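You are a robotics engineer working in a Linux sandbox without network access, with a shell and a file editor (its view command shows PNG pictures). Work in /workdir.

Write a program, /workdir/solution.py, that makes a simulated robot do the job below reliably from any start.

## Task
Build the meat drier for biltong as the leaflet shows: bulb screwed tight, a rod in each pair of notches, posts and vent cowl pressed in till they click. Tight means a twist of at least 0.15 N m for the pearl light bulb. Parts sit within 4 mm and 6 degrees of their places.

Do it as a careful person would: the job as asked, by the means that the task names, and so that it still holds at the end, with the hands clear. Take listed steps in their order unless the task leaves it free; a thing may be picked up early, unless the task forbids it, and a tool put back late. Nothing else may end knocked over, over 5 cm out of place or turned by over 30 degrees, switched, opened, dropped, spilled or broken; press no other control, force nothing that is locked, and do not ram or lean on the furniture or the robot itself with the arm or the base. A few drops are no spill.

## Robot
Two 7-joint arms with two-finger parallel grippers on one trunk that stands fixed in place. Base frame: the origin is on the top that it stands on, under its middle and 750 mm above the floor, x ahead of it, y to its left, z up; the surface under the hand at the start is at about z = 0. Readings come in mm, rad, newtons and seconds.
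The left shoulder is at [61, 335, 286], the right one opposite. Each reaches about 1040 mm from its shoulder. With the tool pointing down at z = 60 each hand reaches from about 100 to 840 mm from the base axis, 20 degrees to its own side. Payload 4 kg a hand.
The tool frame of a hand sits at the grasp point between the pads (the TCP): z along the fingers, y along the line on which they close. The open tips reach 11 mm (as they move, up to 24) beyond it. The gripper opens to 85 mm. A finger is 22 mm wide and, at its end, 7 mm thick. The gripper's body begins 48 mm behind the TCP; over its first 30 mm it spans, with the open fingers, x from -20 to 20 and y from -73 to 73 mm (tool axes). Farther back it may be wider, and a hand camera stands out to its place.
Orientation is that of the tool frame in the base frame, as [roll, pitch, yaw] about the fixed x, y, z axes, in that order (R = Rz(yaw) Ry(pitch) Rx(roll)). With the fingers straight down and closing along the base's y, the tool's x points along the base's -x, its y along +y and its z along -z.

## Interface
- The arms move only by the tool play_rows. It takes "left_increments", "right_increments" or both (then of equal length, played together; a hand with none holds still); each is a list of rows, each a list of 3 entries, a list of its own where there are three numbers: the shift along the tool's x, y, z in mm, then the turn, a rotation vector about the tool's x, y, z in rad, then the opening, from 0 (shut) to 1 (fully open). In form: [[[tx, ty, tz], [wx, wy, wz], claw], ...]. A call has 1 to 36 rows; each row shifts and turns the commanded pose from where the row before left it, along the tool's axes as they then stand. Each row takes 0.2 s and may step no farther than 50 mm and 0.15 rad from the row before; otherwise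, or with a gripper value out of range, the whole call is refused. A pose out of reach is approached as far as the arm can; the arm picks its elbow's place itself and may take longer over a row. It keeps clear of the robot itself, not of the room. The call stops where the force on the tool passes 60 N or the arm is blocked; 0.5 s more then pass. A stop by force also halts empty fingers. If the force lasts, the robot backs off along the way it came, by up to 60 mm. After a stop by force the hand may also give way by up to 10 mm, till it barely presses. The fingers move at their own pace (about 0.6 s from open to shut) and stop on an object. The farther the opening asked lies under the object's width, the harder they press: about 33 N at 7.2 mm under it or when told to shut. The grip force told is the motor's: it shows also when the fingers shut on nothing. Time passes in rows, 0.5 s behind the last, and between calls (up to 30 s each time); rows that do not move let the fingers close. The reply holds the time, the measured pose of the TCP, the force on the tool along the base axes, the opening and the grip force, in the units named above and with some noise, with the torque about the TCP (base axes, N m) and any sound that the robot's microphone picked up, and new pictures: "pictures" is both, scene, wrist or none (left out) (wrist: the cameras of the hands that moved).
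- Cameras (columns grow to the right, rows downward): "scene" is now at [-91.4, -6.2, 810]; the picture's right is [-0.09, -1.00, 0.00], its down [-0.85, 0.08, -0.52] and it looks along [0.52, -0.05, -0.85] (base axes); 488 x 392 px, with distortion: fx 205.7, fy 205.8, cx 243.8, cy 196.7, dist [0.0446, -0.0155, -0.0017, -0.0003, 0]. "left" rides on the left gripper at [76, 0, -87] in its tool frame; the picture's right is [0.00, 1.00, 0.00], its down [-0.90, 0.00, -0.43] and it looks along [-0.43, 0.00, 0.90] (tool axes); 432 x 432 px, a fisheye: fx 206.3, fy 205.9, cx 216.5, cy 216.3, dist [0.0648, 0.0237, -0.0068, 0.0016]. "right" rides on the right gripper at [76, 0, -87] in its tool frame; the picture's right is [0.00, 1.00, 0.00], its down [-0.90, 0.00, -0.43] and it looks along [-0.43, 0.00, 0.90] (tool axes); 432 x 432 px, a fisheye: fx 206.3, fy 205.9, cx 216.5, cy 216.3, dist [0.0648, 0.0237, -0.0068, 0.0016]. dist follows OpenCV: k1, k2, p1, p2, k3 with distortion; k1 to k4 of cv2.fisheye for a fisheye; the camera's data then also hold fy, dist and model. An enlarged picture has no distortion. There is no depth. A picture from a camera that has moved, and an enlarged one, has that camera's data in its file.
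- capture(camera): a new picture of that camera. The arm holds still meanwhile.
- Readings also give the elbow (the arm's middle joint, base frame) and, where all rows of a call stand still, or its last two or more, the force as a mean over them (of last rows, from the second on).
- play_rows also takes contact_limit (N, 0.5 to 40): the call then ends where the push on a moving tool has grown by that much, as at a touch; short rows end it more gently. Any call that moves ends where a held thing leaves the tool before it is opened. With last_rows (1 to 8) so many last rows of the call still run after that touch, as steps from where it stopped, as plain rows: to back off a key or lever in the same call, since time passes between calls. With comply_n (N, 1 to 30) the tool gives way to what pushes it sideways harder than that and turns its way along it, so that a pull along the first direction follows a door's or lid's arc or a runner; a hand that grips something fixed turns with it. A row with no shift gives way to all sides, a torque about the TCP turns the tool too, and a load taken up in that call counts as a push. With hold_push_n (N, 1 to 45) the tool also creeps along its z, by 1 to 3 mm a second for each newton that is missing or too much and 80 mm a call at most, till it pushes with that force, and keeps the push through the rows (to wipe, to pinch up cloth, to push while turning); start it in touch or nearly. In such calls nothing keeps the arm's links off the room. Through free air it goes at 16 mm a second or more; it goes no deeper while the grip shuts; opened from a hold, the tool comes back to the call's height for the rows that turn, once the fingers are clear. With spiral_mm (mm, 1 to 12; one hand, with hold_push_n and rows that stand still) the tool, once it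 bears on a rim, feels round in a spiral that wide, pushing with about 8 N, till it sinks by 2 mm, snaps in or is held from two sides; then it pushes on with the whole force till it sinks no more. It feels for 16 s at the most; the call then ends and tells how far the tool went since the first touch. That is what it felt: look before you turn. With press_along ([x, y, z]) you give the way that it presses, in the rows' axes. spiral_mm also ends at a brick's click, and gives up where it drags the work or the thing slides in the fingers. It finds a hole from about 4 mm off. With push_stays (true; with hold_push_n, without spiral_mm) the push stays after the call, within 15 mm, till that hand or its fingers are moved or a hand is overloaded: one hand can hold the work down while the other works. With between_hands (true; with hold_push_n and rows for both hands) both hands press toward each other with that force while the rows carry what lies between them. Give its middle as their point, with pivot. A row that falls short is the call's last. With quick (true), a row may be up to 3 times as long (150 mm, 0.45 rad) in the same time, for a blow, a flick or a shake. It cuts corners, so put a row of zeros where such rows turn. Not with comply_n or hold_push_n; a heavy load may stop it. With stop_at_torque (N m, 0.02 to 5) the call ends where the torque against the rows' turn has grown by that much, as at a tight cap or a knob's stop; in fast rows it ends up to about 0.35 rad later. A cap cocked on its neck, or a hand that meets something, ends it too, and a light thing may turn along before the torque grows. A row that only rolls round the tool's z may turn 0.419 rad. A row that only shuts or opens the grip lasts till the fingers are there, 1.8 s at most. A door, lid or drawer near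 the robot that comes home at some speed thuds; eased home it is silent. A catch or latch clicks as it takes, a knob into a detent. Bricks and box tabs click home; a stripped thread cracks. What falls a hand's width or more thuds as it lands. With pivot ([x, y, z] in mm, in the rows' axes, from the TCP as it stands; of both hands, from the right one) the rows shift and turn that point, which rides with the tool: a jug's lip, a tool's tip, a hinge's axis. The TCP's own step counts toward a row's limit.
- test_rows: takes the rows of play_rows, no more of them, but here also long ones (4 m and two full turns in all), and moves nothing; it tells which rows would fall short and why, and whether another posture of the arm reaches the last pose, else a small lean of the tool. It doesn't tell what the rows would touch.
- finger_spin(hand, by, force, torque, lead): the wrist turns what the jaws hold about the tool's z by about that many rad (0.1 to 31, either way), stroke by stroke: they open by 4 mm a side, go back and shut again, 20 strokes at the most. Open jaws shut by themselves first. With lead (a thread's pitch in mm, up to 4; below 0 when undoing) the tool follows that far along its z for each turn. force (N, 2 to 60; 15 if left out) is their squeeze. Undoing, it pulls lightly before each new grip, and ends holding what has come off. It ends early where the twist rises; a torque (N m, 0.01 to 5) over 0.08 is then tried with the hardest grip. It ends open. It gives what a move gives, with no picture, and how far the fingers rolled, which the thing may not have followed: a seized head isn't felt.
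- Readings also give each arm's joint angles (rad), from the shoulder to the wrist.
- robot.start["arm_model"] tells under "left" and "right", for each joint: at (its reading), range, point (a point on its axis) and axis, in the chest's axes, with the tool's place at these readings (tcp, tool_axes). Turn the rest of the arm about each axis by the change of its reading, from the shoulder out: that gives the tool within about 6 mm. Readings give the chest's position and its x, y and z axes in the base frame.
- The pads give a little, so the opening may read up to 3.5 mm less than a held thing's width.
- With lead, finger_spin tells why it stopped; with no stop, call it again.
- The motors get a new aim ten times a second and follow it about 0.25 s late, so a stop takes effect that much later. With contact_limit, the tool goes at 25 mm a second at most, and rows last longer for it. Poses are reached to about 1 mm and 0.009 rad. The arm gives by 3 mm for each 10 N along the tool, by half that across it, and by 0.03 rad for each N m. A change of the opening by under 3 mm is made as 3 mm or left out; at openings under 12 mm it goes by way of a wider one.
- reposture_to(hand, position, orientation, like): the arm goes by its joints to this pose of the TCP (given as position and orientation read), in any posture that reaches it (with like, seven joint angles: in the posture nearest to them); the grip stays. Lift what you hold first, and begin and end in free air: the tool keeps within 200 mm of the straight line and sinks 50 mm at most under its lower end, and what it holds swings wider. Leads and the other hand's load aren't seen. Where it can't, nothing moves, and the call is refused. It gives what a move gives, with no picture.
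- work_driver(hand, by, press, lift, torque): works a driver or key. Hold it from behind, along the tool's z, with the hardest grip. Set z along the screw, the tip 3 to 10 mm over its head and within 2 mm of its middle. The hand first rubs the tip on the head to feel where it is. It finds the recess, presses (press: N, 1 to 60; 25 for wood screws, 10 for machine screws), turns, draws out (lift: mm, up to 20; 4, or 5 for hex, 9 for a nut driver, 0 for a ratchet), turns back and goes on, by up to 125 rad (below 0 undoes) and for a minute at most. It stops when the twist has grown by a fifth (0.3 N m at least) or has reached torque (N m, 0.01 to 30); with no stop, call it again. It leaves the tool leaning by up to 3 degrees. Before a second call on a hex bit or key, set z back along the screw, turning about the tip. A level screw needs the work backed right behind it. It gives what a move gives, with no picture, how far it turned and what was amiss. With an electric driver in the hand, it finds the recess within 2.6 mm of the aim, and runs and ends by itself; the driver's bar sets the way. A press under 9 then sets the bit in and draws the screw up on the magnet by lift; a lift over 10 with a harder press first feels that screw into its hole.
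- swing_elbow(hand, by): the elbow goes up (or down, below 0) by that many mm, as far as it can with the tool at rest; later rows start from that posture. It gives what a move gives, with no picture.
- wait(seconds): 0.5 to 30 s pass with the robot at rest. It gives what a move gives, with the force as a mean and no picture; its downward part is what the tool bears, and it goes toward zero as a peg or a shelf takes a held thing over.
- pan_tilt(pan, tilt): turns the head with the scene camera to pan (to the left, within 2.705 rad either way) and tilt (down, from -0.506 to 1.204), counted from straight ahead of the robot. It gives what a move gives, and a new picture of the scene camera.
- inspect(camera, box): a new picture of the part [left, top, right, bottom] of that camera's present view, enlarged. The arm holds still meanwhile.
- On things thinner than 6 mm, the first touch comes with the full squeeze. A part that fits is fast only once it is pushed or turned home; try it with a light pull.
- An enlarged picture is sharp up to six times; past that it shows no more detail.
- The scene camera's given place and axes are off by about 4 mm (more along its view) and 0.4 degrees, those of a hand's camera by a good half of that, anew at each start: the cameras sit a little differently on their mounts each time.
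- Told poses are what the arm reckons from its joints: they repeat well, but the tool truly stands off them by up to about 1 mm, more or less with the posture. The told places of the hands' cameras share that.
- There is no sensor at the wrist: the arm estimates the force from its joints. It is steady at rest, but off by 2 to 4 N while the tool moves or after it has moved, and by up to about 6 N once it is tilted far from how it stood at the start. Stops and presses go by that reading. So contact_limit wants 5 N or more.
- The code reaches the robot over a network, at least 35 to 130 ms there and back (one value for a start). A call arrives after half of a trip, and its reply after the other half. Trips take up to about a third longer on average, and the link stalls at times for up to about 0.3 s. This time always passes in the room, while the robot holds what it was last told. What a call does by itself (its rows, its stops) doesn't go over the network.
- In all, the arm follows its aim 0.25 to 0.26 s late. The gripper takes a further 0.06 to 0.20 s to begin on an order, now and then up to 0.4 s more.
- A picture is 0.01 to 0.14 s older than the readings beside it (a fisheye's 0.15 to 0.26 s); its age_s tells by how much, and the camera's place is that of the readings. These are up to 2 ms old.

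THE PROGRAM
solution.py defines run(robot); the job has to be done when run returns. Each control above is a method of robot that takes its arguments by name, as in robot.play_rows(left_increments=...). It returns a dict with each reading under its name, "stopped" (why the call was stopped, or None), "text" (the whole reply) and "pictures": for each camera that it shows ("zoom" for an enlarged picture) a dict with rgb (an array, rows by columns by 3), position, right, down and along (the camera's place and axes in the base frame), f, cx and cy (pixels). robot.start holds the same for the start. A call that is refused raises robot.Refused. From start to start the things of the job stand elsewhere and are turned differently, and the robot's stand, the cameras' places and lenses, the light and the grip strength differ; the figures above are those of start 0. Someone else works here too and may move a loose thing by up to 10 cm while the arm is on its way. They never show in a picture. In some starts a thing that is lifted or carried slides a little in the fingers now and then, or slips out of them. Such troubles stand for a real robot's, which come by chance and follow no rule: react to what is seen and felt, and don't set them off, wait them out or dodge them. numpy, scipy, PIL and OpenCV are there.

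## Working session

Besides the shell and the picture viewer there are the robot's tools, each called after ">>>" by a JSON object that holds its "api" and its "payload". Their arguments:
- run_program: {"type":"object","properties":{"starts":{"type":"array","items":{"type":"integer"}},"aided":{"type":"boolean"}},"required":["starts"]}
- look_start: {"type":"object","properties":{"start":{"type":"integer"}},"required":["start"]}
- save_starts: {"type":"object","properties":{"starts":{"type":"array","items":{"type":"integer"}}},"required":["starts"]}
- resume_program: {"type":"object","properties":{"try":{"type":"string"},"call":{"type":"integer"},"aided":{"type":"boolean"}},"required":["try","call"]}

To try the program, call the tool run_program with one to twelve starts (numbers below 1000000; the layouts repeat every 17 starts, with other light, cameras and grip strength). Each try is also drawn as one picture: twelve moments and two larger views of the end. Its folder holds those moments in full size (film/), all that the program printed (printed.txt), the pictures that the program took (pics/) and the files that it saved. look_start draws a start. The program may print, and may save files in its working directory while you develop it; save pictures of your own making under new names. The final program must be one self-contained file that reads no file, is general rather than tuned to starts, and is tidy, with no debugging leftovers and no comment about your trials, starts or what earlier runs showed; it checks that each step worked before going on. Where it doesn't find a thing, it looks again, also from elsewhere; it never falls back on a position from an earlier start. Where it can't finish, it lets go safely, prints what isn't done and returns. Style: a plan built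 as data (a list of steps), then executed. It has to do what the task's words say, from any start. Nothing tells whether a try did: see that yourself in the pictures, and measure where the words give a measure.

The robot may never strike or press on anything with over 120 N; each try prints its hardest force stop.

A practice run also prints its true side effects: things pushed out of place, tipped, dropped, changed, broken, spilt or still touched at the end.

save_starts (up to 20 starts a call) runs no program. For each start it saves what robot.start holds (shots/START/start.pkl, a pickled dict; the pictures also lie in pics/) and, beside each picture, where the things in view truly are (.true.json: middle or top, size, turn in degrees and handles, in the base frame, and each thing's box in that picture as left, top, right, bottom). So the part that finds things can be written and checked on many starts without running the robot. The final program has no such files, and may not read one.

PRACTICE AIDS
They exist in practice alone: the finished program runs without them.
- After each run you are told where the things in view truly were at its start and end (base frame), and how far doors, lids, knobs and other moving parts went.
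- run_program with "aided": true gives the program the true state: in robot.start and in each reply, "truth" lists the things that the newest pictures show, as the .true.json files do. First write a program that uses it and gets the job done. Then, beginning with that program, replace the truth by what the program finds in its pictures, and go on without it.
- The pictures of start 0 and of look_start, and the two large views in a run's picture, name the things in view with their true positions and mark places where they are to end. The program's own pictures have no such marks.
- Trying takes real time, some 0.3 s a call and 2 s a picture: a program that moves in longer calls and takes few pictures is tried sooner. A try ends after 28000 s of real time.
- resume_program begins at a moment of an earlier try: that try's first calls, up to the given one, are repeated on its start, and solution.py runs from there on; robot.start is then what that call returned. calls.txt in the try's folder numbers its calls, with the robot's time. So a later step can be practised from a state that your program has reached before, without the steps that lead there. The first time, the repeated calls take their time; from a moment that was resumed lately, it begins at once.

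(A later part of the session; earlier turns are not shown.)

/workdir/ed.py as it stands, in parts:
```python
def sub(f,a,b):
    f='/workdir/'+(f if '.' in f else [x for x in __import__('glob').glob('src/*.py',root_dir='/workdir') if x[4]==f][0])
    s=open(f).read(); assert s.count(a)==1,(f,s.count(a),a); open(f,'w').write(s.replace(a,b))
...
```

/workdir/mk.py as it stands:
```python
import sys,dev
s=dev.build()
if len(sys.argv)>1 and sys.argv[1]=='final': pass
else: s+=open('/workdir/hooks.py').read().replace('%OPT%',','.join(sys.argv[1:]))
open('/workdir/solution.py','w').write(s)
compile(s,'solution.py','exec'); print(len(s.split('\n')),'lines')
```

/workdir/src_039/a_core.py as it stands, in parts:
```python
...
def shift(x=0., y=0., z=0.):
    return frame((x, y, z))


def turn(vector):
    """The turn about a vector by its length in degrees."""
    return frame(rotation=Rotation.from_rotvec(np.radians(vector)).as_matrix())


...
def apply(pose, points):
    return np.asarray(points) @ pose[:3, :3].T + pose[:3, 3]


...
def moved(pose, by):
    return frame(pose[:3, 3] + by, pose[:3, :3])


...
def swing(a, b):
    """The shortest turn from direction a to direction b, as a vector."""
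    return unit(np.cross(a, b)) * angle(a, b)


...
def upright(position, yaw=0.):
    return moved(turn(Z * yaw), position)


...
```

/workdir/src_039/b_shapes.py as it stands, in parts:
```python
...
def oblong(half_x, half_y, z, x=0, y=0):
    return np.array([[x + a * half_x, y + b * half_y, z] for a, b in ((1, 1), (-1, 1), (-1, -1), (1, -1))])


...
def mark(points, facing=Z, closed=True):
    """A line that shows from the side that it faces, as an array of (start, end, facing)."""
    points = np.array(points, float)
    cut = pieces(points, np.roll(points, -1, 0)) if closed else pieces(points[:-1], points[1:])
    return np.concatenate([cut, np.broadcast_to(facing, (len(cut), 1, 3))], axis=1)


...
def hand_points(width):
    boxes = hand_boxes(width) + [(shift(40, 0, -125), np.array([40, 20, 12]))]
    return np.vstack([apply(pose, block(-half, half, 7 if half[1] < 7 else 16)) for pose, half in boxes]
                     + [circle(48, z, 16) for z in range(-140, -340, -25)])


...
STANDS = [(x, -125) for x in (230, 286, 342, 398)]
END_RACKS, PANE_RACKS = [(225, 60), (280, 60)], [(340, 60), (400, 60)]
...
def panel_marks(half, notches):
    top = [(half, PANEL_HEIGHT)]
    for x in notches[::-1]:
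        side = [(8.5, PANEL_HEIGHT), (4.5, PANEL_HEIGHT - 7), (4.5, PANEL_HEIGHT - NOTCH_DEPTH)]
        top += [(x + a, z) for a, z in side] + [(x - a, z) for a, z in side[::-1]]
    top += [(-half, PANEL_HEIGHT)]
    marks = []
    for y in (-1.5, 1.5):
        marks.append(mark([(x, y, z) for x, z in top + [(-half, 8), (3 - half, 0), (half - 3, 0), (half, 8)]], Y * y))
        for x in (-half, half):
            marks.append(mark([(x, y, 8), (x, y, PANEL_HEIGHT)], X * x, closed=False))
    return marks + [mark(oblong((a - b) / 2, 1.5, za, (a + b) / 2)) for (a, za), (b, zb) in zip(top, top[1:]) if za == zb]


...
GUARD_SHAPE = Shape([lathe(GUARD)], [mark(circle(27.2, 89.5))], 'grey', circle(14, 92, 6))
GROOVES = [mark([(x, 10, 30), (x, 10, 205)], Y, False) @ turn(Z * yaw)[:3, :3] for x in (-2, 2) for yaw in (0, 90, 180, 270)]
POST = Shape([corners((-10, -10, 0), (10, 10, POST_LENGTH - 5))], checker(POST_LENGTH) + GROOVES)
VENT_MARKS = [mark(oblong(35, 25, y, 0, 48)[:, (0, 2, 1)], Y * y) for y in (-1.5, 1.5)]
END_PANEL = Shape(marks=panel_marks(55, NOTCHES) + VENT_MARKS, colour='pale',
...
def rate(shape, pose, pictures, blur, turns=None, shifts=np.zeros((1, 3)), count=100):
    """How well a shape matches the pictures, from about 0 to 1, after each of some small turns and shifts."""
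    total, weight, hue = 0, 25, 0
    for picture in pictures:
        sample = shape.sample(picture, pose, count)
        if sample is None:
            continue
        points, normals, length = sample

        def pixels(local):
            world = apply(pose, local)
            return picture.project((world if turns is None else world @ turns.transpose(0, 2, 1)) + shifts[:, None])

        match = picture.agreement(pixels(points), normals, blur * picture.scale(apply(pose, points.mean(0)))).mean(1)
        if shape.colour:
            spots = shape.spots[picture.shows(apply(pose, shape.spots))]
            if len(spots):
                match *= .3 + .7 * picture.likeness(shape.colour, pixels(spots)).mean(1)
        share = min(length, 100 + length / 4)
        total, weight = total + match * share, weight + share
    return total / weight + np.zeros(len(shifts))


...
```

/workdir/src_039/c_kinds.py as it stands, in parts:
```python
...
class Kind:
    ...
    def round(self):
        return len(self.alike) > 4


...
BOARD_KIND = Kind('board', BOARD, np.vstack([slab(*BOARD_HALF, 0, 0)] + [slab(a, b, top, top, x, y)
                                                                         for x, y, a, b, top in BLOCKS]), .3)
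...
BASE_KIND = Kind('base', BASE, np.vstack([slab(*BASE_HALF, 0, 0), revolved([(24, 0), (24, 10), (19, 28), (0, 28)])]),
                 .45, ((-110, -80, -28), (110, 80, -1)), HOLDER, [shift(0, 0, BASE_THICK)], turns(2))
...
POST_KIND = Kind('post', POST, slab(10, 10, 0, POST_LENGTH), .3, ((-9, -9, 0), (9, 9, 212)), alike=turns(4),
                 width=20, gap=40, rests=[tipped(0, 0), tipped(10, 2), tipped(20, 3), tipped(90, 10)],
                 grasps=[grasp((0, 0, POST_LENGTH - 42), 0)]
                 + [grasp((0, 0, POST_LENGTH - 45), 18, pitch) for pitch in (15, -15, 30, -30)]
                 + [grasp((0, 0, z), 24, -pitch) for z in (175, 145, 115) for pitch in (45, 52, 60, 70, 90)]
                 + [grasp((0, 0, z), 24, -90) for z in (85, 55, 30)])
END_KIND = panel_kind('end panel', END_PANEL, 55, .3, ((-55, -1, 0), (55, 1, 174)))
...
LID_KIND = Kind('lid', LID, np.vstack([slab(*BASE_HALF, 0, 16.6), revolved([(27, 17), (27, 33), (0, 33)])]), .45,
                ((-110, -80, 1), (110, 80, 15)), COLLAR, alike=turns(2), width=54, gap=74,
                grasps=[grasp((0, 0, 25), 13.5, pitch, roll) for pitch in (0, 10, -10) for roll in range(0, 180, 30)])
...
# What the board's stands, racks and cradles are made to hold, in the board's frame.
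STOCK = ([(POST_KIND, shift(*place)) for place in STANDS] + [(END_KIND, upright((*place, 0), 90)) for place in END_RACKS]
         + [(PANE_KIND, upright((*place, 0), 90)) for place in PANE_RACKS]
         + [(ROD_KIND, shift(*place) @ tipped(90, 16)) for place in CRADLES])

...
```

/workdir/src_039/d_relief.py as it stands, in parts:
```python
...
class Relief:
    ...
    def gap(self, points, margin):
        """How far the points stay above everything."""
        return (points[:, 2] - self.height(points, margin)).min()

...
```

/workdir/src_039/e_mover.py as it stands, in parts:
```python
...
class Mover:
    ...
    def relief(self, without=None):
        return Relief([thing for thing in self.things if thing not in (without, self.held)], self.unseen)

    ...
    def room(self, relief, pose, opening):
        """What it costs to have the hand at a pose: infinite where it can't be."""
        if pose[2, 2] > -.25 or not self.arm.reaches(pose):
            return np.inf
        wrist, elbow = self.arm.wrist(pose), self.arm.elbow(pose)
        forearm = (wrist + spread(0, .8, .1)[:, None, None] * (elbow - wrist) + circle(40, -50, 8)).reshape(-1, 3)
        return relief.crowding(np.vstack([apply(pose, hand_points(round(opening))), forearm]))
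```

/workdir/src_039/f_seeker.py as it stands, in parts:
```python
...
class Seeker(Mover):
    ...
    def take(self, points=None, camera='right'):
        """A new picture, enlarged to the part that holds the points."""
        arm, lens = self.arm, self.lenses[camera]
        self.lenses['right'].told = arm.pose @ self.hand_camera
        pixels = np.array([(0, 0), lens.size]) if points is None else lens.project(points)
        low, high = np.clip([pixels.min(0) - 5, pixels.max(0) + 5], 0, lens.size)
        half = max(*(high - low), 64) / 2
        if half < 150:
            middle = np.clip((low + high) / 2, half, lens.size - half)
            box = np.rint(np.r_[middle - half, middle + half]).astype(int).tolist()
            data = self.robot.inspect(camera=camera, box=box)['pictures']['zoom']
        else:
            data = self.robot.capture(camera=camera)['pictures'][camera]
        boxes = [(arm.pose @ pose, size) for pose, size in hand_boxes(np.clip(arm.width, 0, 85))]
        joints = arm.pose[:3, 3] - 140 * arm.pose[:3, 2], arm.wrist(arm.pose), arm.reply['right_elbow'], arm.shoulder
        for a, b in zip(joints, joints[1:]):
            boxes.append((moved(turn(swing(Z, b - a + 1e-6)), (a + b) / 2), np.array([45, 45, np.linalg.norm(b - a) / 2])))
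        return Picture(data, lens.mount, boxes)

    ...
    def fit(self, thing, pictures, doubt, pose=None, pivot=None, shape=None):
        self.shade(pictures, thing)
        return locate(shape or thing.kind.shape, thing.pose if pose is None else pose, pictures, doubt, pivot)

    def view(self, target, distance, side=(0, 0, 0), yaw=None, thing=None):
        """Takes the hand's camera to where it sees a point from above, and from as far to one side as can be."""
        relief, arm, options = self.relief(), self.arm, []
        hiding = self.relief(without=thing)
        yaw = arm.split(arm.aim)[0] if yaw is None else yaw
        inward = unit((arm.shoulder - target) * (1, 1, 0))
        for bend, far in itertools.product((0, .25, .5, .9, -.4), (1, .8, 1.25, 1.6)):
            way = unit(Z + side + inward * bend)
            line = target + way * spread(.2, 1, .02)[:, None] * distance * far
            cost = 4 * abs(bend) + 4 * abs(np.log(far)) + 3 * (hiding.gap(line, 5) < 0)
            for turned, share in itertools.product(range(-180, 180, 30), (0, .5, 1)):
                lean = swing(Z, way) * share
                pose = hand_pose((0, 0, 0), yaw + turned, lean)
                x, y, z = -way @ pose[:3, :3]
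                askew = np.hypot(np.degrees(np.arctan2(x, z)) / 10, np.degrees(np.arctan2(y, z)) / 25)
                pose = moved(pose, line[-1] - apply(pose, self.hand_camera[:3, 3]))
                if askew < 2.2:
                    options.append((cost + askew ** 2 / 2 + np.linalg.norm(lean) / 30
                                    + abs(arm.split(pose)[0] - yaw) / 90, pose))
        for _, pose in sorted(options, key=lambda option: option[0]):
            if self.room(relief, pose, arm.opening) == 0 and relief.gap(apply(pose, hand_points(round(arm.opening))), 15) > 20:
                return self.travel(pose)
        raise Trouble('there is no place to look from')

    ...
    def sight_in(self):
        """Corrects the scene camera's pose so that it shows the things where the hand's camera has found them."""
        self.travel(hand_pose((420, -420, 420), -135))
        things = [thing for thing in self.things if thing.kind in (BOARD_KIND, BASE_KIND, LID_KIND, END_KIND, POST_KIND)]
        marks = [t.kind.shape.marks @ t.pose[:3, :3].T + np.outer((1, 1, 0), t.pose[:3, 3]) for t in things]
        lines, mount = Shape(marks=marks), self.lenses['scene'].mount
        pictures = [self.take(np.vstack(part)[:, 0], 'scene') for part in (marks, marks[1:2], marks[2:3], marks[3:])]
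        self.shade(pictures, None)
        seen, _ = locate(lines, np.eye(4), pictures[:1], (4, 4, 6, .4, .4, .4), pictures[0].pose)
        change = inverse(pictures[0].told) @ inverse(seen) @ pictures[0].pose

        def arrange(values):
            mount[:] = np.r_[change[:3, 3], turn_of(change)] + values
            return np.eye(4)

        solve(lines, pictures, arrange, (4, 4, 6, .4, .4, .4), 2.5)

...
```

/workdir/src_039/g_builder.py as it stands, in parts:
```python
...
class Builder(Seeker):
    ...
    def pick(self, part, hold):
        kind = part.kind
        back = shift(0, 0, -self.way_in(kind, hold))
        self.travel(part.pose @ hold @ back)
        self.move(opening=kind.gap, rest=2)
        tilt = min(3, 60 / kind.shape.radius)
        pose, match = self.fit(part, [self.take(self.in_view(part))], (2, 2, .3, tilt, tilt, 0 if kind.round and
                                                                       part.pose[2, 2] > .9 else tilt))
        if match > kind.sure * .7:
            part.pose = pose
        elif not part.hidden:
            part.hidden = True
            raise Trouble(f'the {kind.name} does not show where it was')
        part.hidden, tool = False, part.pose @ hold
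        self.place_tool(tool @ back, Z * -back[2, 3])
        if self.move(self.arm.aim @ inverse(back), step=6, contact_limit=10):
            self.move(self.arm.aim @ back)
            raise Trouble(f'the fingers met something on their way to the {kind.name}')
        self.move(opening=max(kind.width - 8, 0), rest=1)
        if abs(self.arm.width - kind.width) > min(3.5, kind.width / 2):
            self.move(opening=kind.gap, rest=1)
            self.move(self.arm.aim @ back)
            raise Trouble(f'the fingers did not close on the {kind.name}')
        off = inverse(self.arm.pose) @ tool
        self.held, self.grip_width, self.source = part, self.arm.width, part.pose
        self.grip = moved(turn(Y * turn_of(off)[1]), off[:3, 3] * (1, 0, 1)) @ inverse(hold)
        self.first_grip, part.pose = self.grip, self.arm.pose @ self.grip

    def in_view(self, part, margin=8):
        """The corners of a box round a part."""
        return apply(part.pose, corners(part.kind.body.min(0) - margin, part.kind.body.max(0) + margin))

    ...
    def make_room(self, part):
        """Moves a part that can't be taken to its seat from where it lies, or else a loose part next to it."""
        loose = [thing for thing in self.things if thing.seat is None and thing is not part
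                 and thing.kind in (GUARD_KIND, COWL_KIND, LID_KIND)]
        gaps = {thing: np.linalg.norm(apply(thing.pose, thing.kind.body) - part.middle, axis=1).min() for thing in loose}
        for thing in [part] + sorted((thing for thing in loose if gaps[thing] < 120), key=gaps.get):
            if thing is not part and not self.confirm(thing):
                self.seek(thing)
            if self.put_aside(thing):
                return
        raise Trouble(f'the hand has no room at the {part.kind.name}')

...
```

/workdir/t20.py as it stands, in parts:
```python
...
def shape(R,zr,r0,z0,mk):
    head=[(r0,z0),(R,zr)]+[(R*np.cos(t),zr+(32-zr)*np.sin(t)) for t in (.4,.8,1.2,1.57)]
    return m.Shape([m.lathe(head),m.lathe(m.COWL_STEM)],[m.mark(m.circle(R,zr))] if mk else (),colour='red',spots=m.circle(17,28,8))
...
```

```bash
cd /workdir && cat ed.py && cat > e40.py <<'E'
from ed import *
sub('b','total, weight, hue = 0, 25, 0','total, weight = 0, 25')
sub('b',"""    return marks + [mark(oblong((a - b) / 2, 1.5, za, (a + b) / 2)) for (a, za), (b, zb) in zip(top, top[1:]) if za == zb]
""","""    flats = [(a, b, za) for (a, za), (b, zb) in zip(top, top[1:]) if za == zb]
    return marks + [mark(oblong((a - b) / 2, 1.5, z, (a + b) / 2)) for a, b, z in flats]
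""")
sub('b',"""GROOVES = [mark([(x, 10, 30), (x, 10, 205)], Y, False) @ turn(Z * yaw)[:3, :3] for x in (-2, 2) for yaw in (0, 90, 180, 270)]
""","""GROOVES = [mark([(x, 10, 30), (x, 10, 205)], Y, False) @ turn(Z * yaw)[:3, :3]
           for x in (-2, 2) for yaw in (0, 90, 180, 270)]
""")
sub('c',"""STOCK = ([(POST_KIND, shift(*place)) for place in STANDS] + [(END_KIND, upright((*place, 0), 90)) for place in END_RACKS]
""","""STOCK = ([(POST_KIND, shift(*place)) for place in STANDS]
         + [(END_KIND, upright((*place, 0), 90)) for place in END_RACKS]
""")
sub('f',"""            boxes.append((moved(turn(swing(Z, b - a + 1e-6)), (a + b) / 2), np.array([45, 45, np.linalg.norm(b - a) / 2])))
""","""            link = moved(turn(swing(Z, b - a + 1e-6)), (a + b) / 2)
            boxes.append((link, np.array([45, 45, np.linalg.norm(b - a) / 2])))
""")
sub('f',"""        for _, pose in sorted(options, key=lambda option: option[0]):
            if self.room(relief, pose, arm.opening) == 0 and relief.gap(apply(pose, hand_points(round(arm.opening))), 15) > 20:
""","""        hand = hand_points(round(arm.opening))
        for _, pose in sorted(options, key=lambda option: option[0]):
            if self.room(relief, pose, arm.opening) == 0 and relief.gap(apply(pose, hand), 15) > 20:
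""")
sub('f',"""        things = [thing for thing in self.things if thing.kind in (BOARD_KIND, BASE_KIND, LID_KIND, END_KIND, POST_KIND)]
""","""        things = [t for t in self.things if t.kind in (BOARD_KIND, BASE_KIND, LID_KIND, END_KIND, POST_KIND)]
""")
sub('g',"""        gaps = {thing: np.linalg.norm(apply(thing.pose, thing.kind.body) - part.middle, axis=1).min() for thing in loose}
""","""        gaps = {t: np.linalg.norm(apply(t.pose, t.kind.body) - part.middle, axis=1).min() for t in loose}
""")
sub('g',"""        tilt = min(3, 60 / kind.shape.radius)
        pose, match = self.fit(part, [self.take(self.in_view(part))], (2, 2, .3, tilt, tilt, 0 if kind.round and
                                                                       part.pose[2, 2] > .9 else tilt))
""","""        tilt = min(3, 60 / kind.shape.radius)
        twist = 0 if kind.round and part.pose[2, 2] > .9 else tilt
        pose, match = self.fit(part, [self.take(self.in_view(part))], (2, 2, .3, tilt, tilt, twist))
""")
E
python3 e40.py && python3 mk.py moves=0 keep=0 && sed -n 150,200p hooks.py; cat rep.py ev.py
```

```text
def sub(f,a,b):
    f='/workdir/'+(f if '.' in f else [x for x in __import__('glob').glob('src/*.py',root_dir='/workdir') if x[4]==f][0])
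    s=open(f).read(); assert s.count(a)==1,(f,s.count(a),a); open(f,'w').write(s.replace(a,b))
def meth(f,name,new):
    """replace def name (method or function) by new text"""
    import re
    f='/workdir/'+[x for x in __import__('glob').glob('src/*.py',root_dir='/workdir') if x[4]==f][0]
    s=open(f).read(); m=re.search(r'^( *)def '+name+r'\(',s,re.M); assert m,name
    ind=m.group(1); e=re.search(r'\n\n+(?= {0,%d}\S)'%len(ind),s[m.end():])
    end=m.end()+e.start() if e else len(s.rstrip('\n'))
    new=new.strip('\n')
    s=s[:m.start()]+new+s[end:] if new else s[:m.start()].rstrip('\n')+s[end:]
    open(f,'w').write(s)
1845 lines
                if _OPT.get('lying'): next(t for t in s.things if t.kind is POST_KIND).pose = _B @ shift(156, -66, 49)
            Builder.get_ready = ready; Builder.find_all = lambda s: None
            old = Builder.build
            Builder.build = lambda s, step: old(s, step) if [p is step for p in PLAN].index(True) >= st['step'] else None
        if _OPT.get('until') is not None: PLAN = PLAN[:_OPT['until']]
        _run(robot)
    except Exception:
        print(_tb.format_exc())
    print(f"real {_time.time()-_S['t0']:.0f}s cpu {_time.process_time():.0f}s calls {_S['calls']} pics {_S['pics']} mem {__import__('resource').getrusage(0).ru_maxrss//1024}")
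"""compact report of runs: rep.py 022"""
import sys,glob,re
for d in sorted(glob.glob(f'/workdir/runs/{sys.argv[1]}*'),key=lambda d:int(d.split('start')[1])):
    L=open(d+'/log.txt').read().split('\n'); out=[]; cur=[]; n=-1; worst=0
    def flush():
        if cur: out.append(f"{n}:"+','.join(cur))
    picks=ins=0
    for l in L:
        m=re.search(r'=+ (\d+) ',l)
        if m: flush(); cur=[]; n=int(m.group(1)); picks=0; continue
        if '> pick' in l:
            picks+=1
            if picks>(2 if n==0 else 1): cur.append('repick')
        if 'SLID' in l: cur.append('slid')
        m=re.search(r'check_grip.*ERR\[(.*?)\]',l)
        if m:
            e=[float(x) for x in m.group(1).split()]
            if max(abs(e[0]),abs(e[1]))>2.5 or abs(e[2])>4: cur.append('E'+str([round(x) for x in e]).replace(' ',''))
        if 'MOVED' in l: cur.append('MOVED '+l.split('MOVED')[1].split('[')[0].split()[-1])
        if "'contact_limit': 10}" in l and 'TOUCH' in l: cur.append('touch')
        if 'passed its limit' in l and re.match(r' *\d+ ',l): cur.append('FORCE')
        if 'thud' in l: cur.append('thud')
        if 'out of reach' in l: cur.append('reach')
        if '> seek' in l: cur.append('seek')
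        if '> put_aside' in l: cur.append('aside')
        if '< line_up' in l and 'again' in l: cur.append('again')
        if l and not re.match(r' *\d+ ',l) and not l.startswith(('Done','real')): cur.append('"'+l.split(': ')[-1][:60]+'"' if not l.startswith('Stopped') else l[:60])
    flush()
    print(d.split('/')[-1],f'done {sum(l.startswith("Done") for l in L)}',' | '.join(out)[:int(sys.argv[2]) if len(sys.argv)>2 else 600])
"""true slides per check: ev.py 026"""
import sys,glob,re,numpy as np
for d in sorted(sum((glob.glob(f'/workdir/runs/{a}*') for a in sys.argv[1:]),[])):
    L=open(d+'/log.txt').read().split('\n'); out=[]; n=0; held=0; k=0; last=None; t0=0
    for l in L:
        m=re.search(r'=+ (\d+) ',l)
        if m: n=int(m.group(1))
        if '> pick' in l: last=None; k=0
        m=re.search(r'check_grip (SLID)? *grip \[(.*?)\] \[(.*?)\] ERR\[(.*?)\] tilt(\w+)',l)
        if m:
            g=np.array(m.group(2).split(),float); e=np.array(m.group(4).split(),float); z=g[2]+e[2]; held+=1
            k+=1
            if m.group(1) or abs(e).max()>4 or (last is not None and abs(z-last)>4): out.append(f"step{n} chk{k} call{l.split()[0]} {'SLID ' if m.group(1) else ''}dz={'?' if last is None else round(z-last)} z={z:.0f} err={np.round(e).astype(int).tolist()} rot={m.group(3).split()[1]}")
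            last=z
        if 'left the tool' in l or 'thud' in l: out.append(f'step{n} LOST/thud call{l.split()[0]}')
    print(d.split('/')[-1],held,'checks'); [print('   ',o) for o in out[:9]]
```

```bash
cd /workdir && python3 mk.py
```

```text
1845 lines
```

>>> {"api": "run_program", "payload": {"starts": [100,101,102,103,104,105,106,107]}}

```text
start 100: the program ran to its end; ended at 1235 s after 663 calls; force stops 0; side effects: none; picture: runs/040_start100/film.png
truly, at the start (base frame, mm): bulb guard middle [587.0, -359.0, 59.0], turned 55.0 degrees; end panel middle [285.0, 19.0, 111.0], turned 135.0 degrees; clear side pane middle [203.0, 101.0, 111.0], turned 135.0 degrees; end panel middle [246.0, 58.0, 111.0], turned 135.0 degrees; clear side pane middle [161.0, 143.0, 111.0], turned 135.0 degrees; hanging rod middle [527.0, -52.0, 28.0], turned 135.0 degrees; hanging rod middle [557.0, -22.0, 28.0], turned 135.0 degrees; hanging rod middle [587.0, 7.0, 28.0], turned 135.0 degrees; drier lid middle [757.0, -226.0, 29.0], turned -36.0 degrees; pearl light bulb middle [654.0, -438.0, 31.0], turned -154.0 degrees; corner post middle [410.0, 156.0, 121.0], turned 135.0 degrees; corner post middle [370.0, 195.0, 121.0], turned 135.0 degrees; corner post middle [331.0, 235.0, 121.0], turned 135.0 degrees; corner post middle [291.0, 274.0, 121.0], turned 135.0 degrees; vent cowl middle [752.0, -473.0, 22.0], turned 139.0 degrees; meat drier leaflet middle [418.0, -460.0, 133.0], turned 131.0 degrees
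truly, at the end (base frame, mm): bulb guard middle [439.0, -140.0, 87.0], turned 56.0 degrees; end panel middle [375.0, -76.0, 139.0], turned 135.0 degrees; clear side pane middle [395.0, -183.0, 139.0], turned 45.0 degrees; end panel middle [503.0, -204.0, 139.0], turned 135.0 degrees; clear side pane middle [200.0, 40.0, 38.0], turned -159.0 degrees; hanging rod middle [527.0, -52.0, 28.0], turned 135.0 degrees; hanging rod middle [557.0, -22.0, 28.0], turned 135.0 degrees; hanging rod middle [587.0, 7.0, 28.0], turned 135.0 degrees; drier lid middle [757.0, -226.0, 29.0], turned -36.0 degrees; pearl light bulb middle [439.0, -141.0, 83.0], turned -103.0 degrees; corner post middle [545.0, -162.0, 131.0], turned 135.0 degrees; corner post middle [460.0, -247.0, 131.0], turned 135.0 degrees; corner post middle [417.0, -35.0, 131.0], turned 135.0 degrees; corner post middle [333.0, -119.0, 131.0], turned 135.0 degrees; vent cowl middle [752.0, -473.0, 22.0], turned 139.0 degrees; khaki shorts middle [-81.0, 165.0, 34.0], its own corners (two of the hem, then the upper outer ends) [[-56.0, 125.0, 1.0], [29.0, 223.0, 1.0], [-45.0, 296.0, 6.0], [-168.0, 209.0, 2.0]], the middle of its top edge [-42.0, 233.0, 1.0], 18% lying open
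slide in clear pane 2: the pane does not go in
slide in clear pane 2: the fingers met something on their way to the pane
slide in clear pane 2: the fingers did not close on the pane
slide in clear pane 2: the fingers did not close on the pane
slide in clear pane 2: the fingers did not close on the pane
slide in clear pane 2: the fingers did not close on the pane
slide in clear pane 2: the fingers did not close on the pane
slide in clear pane 2: the fingers did not close on the pane
slide in clear pane 2: the fingers did not close on the pane
Stopped, because the pane could not be built in. Not done: slide in clear pane 2; lay rod 1 in its notches; lay rod 2 in its notches; lay rod 3 in its notches; set the lid on the posts; press in the vent cowl
real 1114s cpu 164s calls 663 pics 285 mem 288

start 101: the program ran to its end; ended at 1195 s after 607 calls; force stops 0; side effects: none; picture: runs/040_start101/film.png
truly, at the start (base frame, mm): bulb guard middle [634.0, -362.0, 59.0], turned 68.0 degrees; end panel middle [285.0, 19.0, 111.0], turned 135.0 degrees; clear side pane middle [203.0, 101.0, 111.0], turned 135.0 degrees; end panel middle [246.0, 58.0, 111.0], turned 135.0 degrees; clear side pane middle [161.0, 143.0, 111.0], turned 135.0 degrees; hanging rod middle [527.0, -52.0, 28.0], turned 135.0 degrees; hanging rod middle [557.0, -22.0, 28.0], turned 135.0 degrees; hanging rod middle [587.0, 7.0, 28.0], turned 135.0 degrees; drier lid middle [732.0, -272.0, 29.0], turned 135.0 degrees; pearl light bulb middle [529.0, -257.0, 31.0], turned 97.0 degrees; corner post middle [410.0, 156.0, 121.0], turned 135.0 degrees; corner post middle [370.0, 195.0, 121.0], turned 135.0 degrees; corner post middle [331.0, 235.0, 121.0], turned 135.0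 degrees; corner post middle [291.0, 274.0, 121.0], turned 135.0 degrees; vent cowl middle [694.0, -467.0, 28.0], turned 151.0 degrees; drier board middle [484.0, -95.0, 18.0], turned 135.0 degrees
truly, at the end (base frame, mm): bulb guard middle [439.0, -141.0, 87.0], turned 69.0 degrees; end panel middle [376.0, -77.0, 139.0], turned 135.0 degrees; clear side pane middle [397.0, -184.0, 139.0], turned 45.0 degrees; end panel middle [503.0, -204.0, 139.0], turned 135.0 degrees; clear side pane middle [481.0, -99.0, 139.0], turned 45.0 degrees; hanging rod middle [461.0, -117.0, 218.0], turned 135.0 degrees; hanging rod middle [440.0, -140.0, 218.0], turned 135.0 degrees; hanging rod middle [418.0, -163.0, 218.0], turned 135.0 degrees; drier lid middle [439.0, -141.0, 248.0], turned 135.0 degrees; pearl light bulb middle [439.0, -141.0, 83.0], turned 102.0 degrees; corner post middle [545.0, -162.0, 131.0], turned 135.0 degrees; corner post middle [460.0, -247.0, 131.0], turned 135.0 degrees; corner post middle [418.0, -35.0, 131.0], turned 135.0 degrees; corner post middle [333.0, -120.0, 131.0], turned 135.0 degrees; vent cowl middle [439.0, -141.0, 270.0], turned 153.0 degrees; drier base middle [439.0, -141.0, 40.0], turned 135.0 degrees
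real 1122s cpu 143s calls 606 pics 270 mem 287

start 102: the program ran to its end; ended at 1181 s after 596 calls; force stops 0; side effects: none; picture: runs/040_start102/film.png
truly, at the start (base frame, mm): bulb guard middle [598.0, -371.0, 59.0], turned 135.0 degrees; end panel middle [285.0, 19.0, 111.0], turned 135.0 degrees; clear side pane middle [203.0, 101.0, 111.0], turned 135.0 degrees; end panel middle [246.0, 58.0, 111.0], turned 135.0 degrees; clear side pane middle [161.0, 143.0, 111.0], turned 135.0 degrees; hanging rod middle [527.0, -52.0, 28.0], turned 135.0 degrees; hanging rod middle [557.0, -23.0, 28.0], turned 135.0 degrees; hanging rod middle [587.0, 7.0, 28.0], turned 135.0 degrees; drier lid middle [775.0, -280.0, 29.0], turned 153.0 degrees; pearl light bulb middle [527.0, -315.0, 47.0], turned 135.0 degrees; corner post middle [410.0, 156.0, 121.0], turned 135.0 degrees; corner post middle [371.0, 195.0, 121.0], turned 135.0 degrees; corner post middle [331.0, 235.0, 121.0], turned 135.0 degrees; corner post middle [291.0, 274.0, 121.0], turned 135.0 degrees; vent cowl middle [699.0, -482.0, 28.0], turned 77.0 degrees; drier base middle [438.0, -141.0, 40.0], turned 135.0 degrees
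truly, at the end (base frame, mm): bulb guard middle [439.0, -141.0, 87.0], turned 131.0 degrees; end panel middle [501.0, -205.0, 139.0], turned 135.0 degrees; clear side pane middle [480.0, -98.0, 139.0], turned -135.0 degrees; end panel middle [374.0, -78.0, 139.0], turned 135.0 degrees; clear side pane middle [395.0, -183.0, 139.0], turned 45.0 degrees; hanging rod middle [416.0, -164.0, 218.0], turned 135.0 degrees; hanging rod middle [438.0, -143.0, 218.0], turned 135.0 degrees; hanging rod middle [461.0, -119.0, 218.0], turned 135.0 degrees; drier lid middle [438.0, -141.0, 248.0], turned 135.0 degrees; pearl light bulb middle [439.0, -141.0, 83.0], turned 138.0 degrees; corner post middle [333.0, -120.0, 131.0], turned 135.0 degrees; corner post middle [417.0, -35.0, 131.0], turned 135.0 degrees; corner post middle [460.0, -247.0, 131.0], turned 135.0 degrees; corner post middle [545.0, -162.0, 131.0], turned 135.0 degrees; vent cowl middle [438.0, -141.0, 270.0], turned 72.0 degrees; drier base middle [439.0, -141.0, 40.0], turned 135.0 degrees
real 1077s cpu 143s calls 596 pics 264 mem 289

start 103: the program ran to its end; ended at 1193 s after 632 calls; force stops 0; side effects: ww drier pane2 on the floor; picture: runs/040_start103/film.png
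truly, at the start (base frame, mm): bulb guard middle [598.0, -371.0, 59.0], turned 135.0 degrees; end panel middle [285.0, 19.0, 111.0], turned 135.0 degrees; clear side pane middle [203.0, 101.0, 111.0], turned 135.0 degrees; end panel middle [246.0, 58.0, 111.0], turned 135.0 degrees; clear side pane middle [161.0, 143.0, 111.0], turned 135.0 degrees; hanging rod middle [527.0, -52.0, 28.0], turned 135.0 degrees; hanging rod middle [557.0, -22.0, 28.0], turned 135.0 degrees; hanging rod middle [587.0, 7.0, 28.0], turned 135.0 degrees; drier lid middle [752.0, -273.0, 29.0], turned -47.0 degrees; pearl light bulb middle [582.0, -287.0, 31.0], turned 22.0 degrees; corner post middle [410.0, 156.0, 121.0], turned 135.0 degrees; corner post middle [370.0, 195.0, 121.0], turned 135.0 degrees; corner post middle [331.0, 235.0, 121.0], turned 135.0 degrees; corner post middle [291.0, 274.0, 121.0], turned 135.0 degrees; vent cowl middle [668.0, -442.0, 28.0], turned 135.0 degrees; meat drier leaflet middle [430.0, -483.0, 133.0], turned 130.0 degrees
truly, at the end (base frame, mm): bulb guard middle [439.0, -141.0, 87.0], turned 134.0 degrees; end panel middle [376.0, -77.0, 139.0], turned 135.0 degrees; clear side pane middle [397.0, -184.0, 139.0], turned -135.0 degrees; end panel middle [502.0, -205.0, 139.0], turned 135.0 degrees; clear side pane middle [856.0, 757.0, -748.0], turned -85.0 degrees; hanging rod middle [527.0, -52.0, 28.0], turned 135.0 degrees; hanging rod middle [557.0, -22.0, 28.0], turned 135.0 degrees; hanging rod middle [587.0, 7.0, 28.0], turned 135.0 degrees; drier lid middle [752.0, -273.0, 29.0], turned -47.0 degrees; pearl light bulb middle [439.0, -142.0, 83.0], turned -56.0 degrees; corner post middle [545.0, -163.0, 131.0], turned 135.0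 degrees; corner post middle [460.0, -248.0, 131.0], turned 135.0 degrees; corner post middle [418.0, -35.0, 131.0], turned 135.0 degrees; corner post middle [333.0, -120.0, 131.0], turned 135.0 degrees; vent cowl middle [668.0, -442.0, 28.0], turned 135.0 degrees
slide in clear pane 2: the pane does not go in
slide in clear pane 2: the fingers did not close on the pane
slide in clear pane 2: the fingers did not close on the pane
slide in clear pane 2: the fingers did not close on the pane
slide in clear pane 2: the fingers did not close on the pane
slide in clear pane 2: the fingers did not close on the pane
slide in clear pane 2: the fingers did not close on the pane
slide in clear pane 2: the fingers did not close on the pane
slide in clear pane 2: the fingers did not close on the pane
Stopped, because the pane could not be built in. Not done: slide in clear pane 2; lay rod 1 in its notches; lay rod 2 in its notches; lay rod 3 in its notches; set the lid on the posts; press in the vent cowl
real 1112s cpu 145s calls 631 pics 268 mem 287

start 104: the program ran to its end; ended at 1154 s after 607 calls; force stops 0; side effects: none; picture: runs/040_start104/film.png
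truly, at the start (base frame, mm): bulb guard middle [598.0, -371.0, 59.0], turned 135.0 degrees; end panel middle [285.0, 19.0, 111.0], turned 135.0 degrees; clear side pane middle [203.0, 101.0, 111.0], turned 135.0 degrees; end panel middle [246.0, 58.0, 111.0], turned 135.0 degrees; clear side pane middle [161.0, 143.0, 111.0], turned 135.0 degrees; hanging rod middle [527.0, -52.0, 28.0], turned 135.0 degrees; hanging rod middle [557.0, -22.0, 28.0], turned 135.0 degrees; hanging rod middle [587.0, 7.0, 28.0], turned 135.0 degrees; drier lid middle [741.0, -201.0, 29.0], turned 122.0 degrees; pearl light bulb middle [541.0, -279.0, 32.0], turned -64.0 degrees; corner post middle [410.0, 156.0, 121.0], turned 135.0 degrees; corner post middle [370.0, 195.0, 121.0], turned 135.0 degrees; corner post middle [331.0, 235.0, 121.0], turned 135.0 degrees; corner post middle [291.0, 274.0, 121.0], turned 135.0 degrees; vent cowl middle [687.0, -403.0, 28.0], turned -109.0 degrees; drier base middle [438.0, -141.0, 40.0], turned 135.0 degrees
truly, at the end (base frame, mm): bulb guard middle [438.0, -141.0, 87.0], turned 137.0 degrees; end panel middle [375.0, -77.0, 139.0], turned 135.0 degrees; clear side pane middle [397.0, -185.0, 139.0], turned 45.0 degrees; end panel middle [503.0, -204.0, 139.0], turned 135.0 degrees; clear side pane middle [482.0, -100.0, 139.0], turned 45.0 degrees; hanging rod middle [460.0, -117.0, 218.0], turned 135.0 degrees; hanging rod middle [440.0, -140.0, 218.0], turned 135.0 degrees; hanging rod middle [417.0, -162.0, 218.0], turned 135.0 degrees; drier lid middle [438.0, -141.0, 248.0], turned 135.0 degrees; pearl light bulb middle [439.0, -141.0, 83.0], turned -46.0 degrees; corner post middle [545.0, -162.0, 131.0], turned 135.0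 degrees; corner post middle [460.0, -247.0, 131.0], turned 135.0 degrees; corner post middle [417.0, -35.0, 131.0], turned 135.0 degrees; corner post middle [333.0, -120.0, 131.0], turned 135.0 degrees; vent cowl middle [438.0, -141.0, 270.0], turned -109.0 degrees; drier base middle [439.0, -141.0, 40.0], turned 135.0 degrees
real 1080s cpu 145s calls 606 pics 270 mem 288

start 105: the program ran to its end; ended at 250 s after 126 calls; force stops 0; side effects: none; picture: runs/040_start105/film.png
truly, at the start (base frame, mm): bulb guard middle [659.0, -379.0, 59.0], turned -135.0 degrees; end panel middle [285.0, 19.0, 111.0], turned 135.0 degrees; clear side pane middle [203.0, 101.0, 111.0], turned 135.0 degrees; end panel middle [246.0, 58.0, 111.0], turned 135.0 degrees; clear side pane middle [161.0, 143.0, 111.0], turned 135.0 degrees; hanging rod middle [527.0, -52.0, 28.0], turned 135.0 degrees; hanging rod middle [557.0, -22.0, 28.0], turned 135.0 degrees; hanging rod middle [587.0, 7.0, 28.0], turned 135.0 degrees; drier lid middle [780.0, -245.0, 29.0], turned -57.0 degrees; pearl light bulb middle [305.0, -260.0, 19.0], turned -146.0 degrees; corner post middle [410.0, 156.0, 121.0], turned 135.0 degrees; corner post middle [370.0, 195.0, 121.0], turned 135.0 degrees; corner post middle [331.0, 235.0, 121.0], turned 135.0 degrees; corner post middle [291.0, 274.0, 121.0], turned 135.0 degrees; vent cowl middle [698.0, -464.0, 28.0], turned 55.0 degrees; meat drier leaflet middle [471.0, -463.0, 133.0], turned 135.0 degrees
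truly, at the end (base frame, mm): bulb guard middle [659.0, -379.0, 59.0], turned -135.0 degrees; end panel middle [285.0, 19.0, 111.0], turned 135.0 degrees; clear side pane middle [203.0, 101.0, 111.0], turned 135.0 degrees; end panel middle [246.0, 58.0, 111.0], turned 135.0 degrees; clear side pane middle [161.0, 143.0, 111.0], turned 135.0 degrees; hanging rod middle [527.0, -52.0, 28.0], turned 135.0 degrees; hanging rod middle [557.0, -22.0, 28.0], turned 135.0 degrees; hanging rod middle [587.0, 7.0, 28.0], turned 135.0 degrees; drier lid middle [780.0, -245.0, 29.0], turned -57.0 degrees; pearl light bulb middle [305.0, -260.0, 19.0], turned -146.0 degrees; corner post middle [410.0, 156.0, 121.0], turned 135.0 degrees; corner post middle [370.0, 195.0, 121.0], turned 135.0 degrees; corner post middle [331.0, 235.0, 121.0], turned 135.0 degrees; corner post middle [291.0, 274.0, 121.0], turned 135.0 degrees; vent cowl middle [698.0, -464.0, 28.0], turned 55.0 degrees; drier base middle [438.0, -141.0, 40.0], turned 135.0 degrees
Stopped, because the bulb is nowhere to be seen. Not done: screw in the bulb; set the guard over the bulb; press in post 1; press in post 2; press in post 3; press in post 4; slide in end panel 1; slide in end panel 2; slide in clear pane 1; slide in clear pane 2; lay rod 1 in its notches; lay rod 2 in its notches; lay rod 3 in its notches; set the lid on the posts; press in the vent cowl
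real 430s cpu 95s calls 126 pics 77 mem 288

start 106: the program ran to its end; ended at 1315 s after 685 calls; force stops 0; side effects: none; picture: runs/040_start106/film.png
truly, at the start (base frame, mm): bulb guard middle [598.0, -371.0, 59.0], turned 135.0 degrees; end panel middle [285.0, 19.0, 111.0], turned 135.0 degrees; clear side pane middle [203.0, 101.0, 111.0], turned 135.0 degrees; end panel middle [246.0, 58.0, 111.0], turned 135.0 degrees; clear side pane middle [161.0, 143.0, 111.0], turned 135.0 degrees; hanging rod middle [527.0, -52.0, 28.0], turned 135.0 degrees; hanging rod middle [557.0, -22.0, 28.0], turned 135.0 degrees; hanging rod middle [587.0, 7.0, 28.0], turned 135.0 degrees; drier lid middle [760.0, -268.0, 29.0], turned 46.0 degrees; pearl light bulb middle [584.0, -267.0, 31.0], turned -110.0 degrees; corner post middle [410.0, 156.0, 121.0], turned 135.0 degrees; corner post middle [370.0, 195.0, 121.0], turned 135.0 degrees; corner post middle [331.0, 235.0, 121.0], turned 135.0 degrees; corner post middle [291.0, 274.0, 121.0], turned 135.0 degrees; vent cowl middle [737.0, -488.0, 22.0], turned -69.0 degrees; drier base middle [438.0, -141.0, 40.0], turned 135.0 degrees
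truly, at the end (base frame, mm): bulb guard middle [439.0, -140.0, 87.0], turned 136.0 degrees; end panel middle [375.0, -76.0, 139.0], turned 135.0 degrees; clear side pane middle [397.0, -184.0, 139.0], turned 45.0 degrees; end panel middle [503.0, -204.0, 139.0], turned 135.0 degrees; clear side pane middle [480.0, -99.0, 139.0], turned 45.0 degrees; hanging rod middle [462.0, -118.0, 218.0], turned 135.0 degrees; hanging rod middle [440.0, -140.0, 218.0], turned 135.0 degrees; hanging rod middle [417.0, -162.0, 218.0], turned 135.0 degrees; drier lid middle [440.0, -141.0, 248.0], turned 135.0 degrees; pearl light bulb middle [439.0, -141.0, 83.0], turned -74.0 degrees; corner post middle [545.0, -162.0, 131.0], turned 135.0 degrees; corner post middle [460.0, -247.0, 131.0], turned 135.0 degrees; corner post middle [417.0, -35.0, 131.0], turned 135.0 degrees; corner post middle [333.0, -120.0, 131.0], turned 135.0 degrees; vent cowl middle [440.0, -141.0, 270.0], turned -79.0 degrees; drier base middle [439.0, -141.0, 40.0], turned 135.0 degrees
real 1276s cpu 196s calls 685 pics 304 mem 314

start 107: the program ran to its end; ended at 1430 s after 733 calls; force stops 0; side effects: none; picture: runs/040_start107/film.png
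truly, at the start (base frame, mm): bulb guard middle [607.0, -405.0, 59.0], turned 45.0 degrees; end panel middle [285.0, 19.0, 111.0], turned 135.0 degrees; clear side pane middle [203.0, 101.0, 111.0], turned 135.0 degrees; end panel middle [246.0, 58.0, 111.0], turned 135.0 degrees; clear side pane middle [161.0, 143.0, 111.0], turned 135.0 degrees; hanging rod middle [527.0, -52.0, 28.0], turned 135.0 degrees; hanging rod middle [557.0, -23.0, 28.0], turned 135.0 degrees; hanging rod middle [587.0, 7.0, 28.0], turned 135.0 degrees; drier lid middle [732.0, -272.0, 29.0], turned 135.0 degrees; pearl light bulb middle [569.0, -353.0, 31.0], turned -94.0 degrees; corner post middle [410.0, 156.0, 121.0], turned 135.0 degrees; corner post middle [371.0, 195.0, 121.0], turned 135.0 degrees; corner post middle [331.0, 235.0, 121.0], turned 135.0 degrees; corner post middle [291.0, 274.0, 121.0], turned 135.0 degrees; vent cowl middle [740.0, -483.0, 22.0], turned -52.0 degrees; drier base middle [438.0, -141.0, 40.0], turned 135.0 degrees
truly, at the end (base frame, mm): bulb guard middle [440.0, -142.0, 87.0], turned 42.0 degrees; end panel middle [376.0, -77.0, 139.0], turned 135.0 degrees; clear side pane middle [398.0, -185.0, 139.0], turned -135.0 degrees; end panel middle [503.0, -205.0, 139.0], turned 135.0 degrees; clear side pane middle [482.0, -100.0, 139.0], turned -135.0 degrees; hanging rod middle [463.0, -118.0, 218.0], turned 135.0 degrees; hanging rod middle [440.0, -140.0, 218.0], turned 135.0 degrees; hanging rod middle [418.0, -163.0, 218.0], turned 135.0 degrees; drier lid middle [440.0, -142.0, 248.0], turned 135.0 degrees; pearl light bulb middle [439.0, -142.0, 83.0], turned 56.0 degrees; corner post middle [545.0, -163.0, 131.0], turned 135.0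 degrees; corner post middle [460.0, -248.0, 131.0], turned 135.0 degrees; corner post middle [418.0, -36.0, 131.0], turned 135.0 degrees; corner post middle [333.0, -121.0, 131.0], turned 135.0 degrees; vent cowl middle [440.0, -142.0, 270.0], turned -73.0 degrees; drier base middle [439.0, -142.0, 40.0], turned 135.0 degrees
real 1350s cpu 172s calls 732 pics 313 mem 286
```

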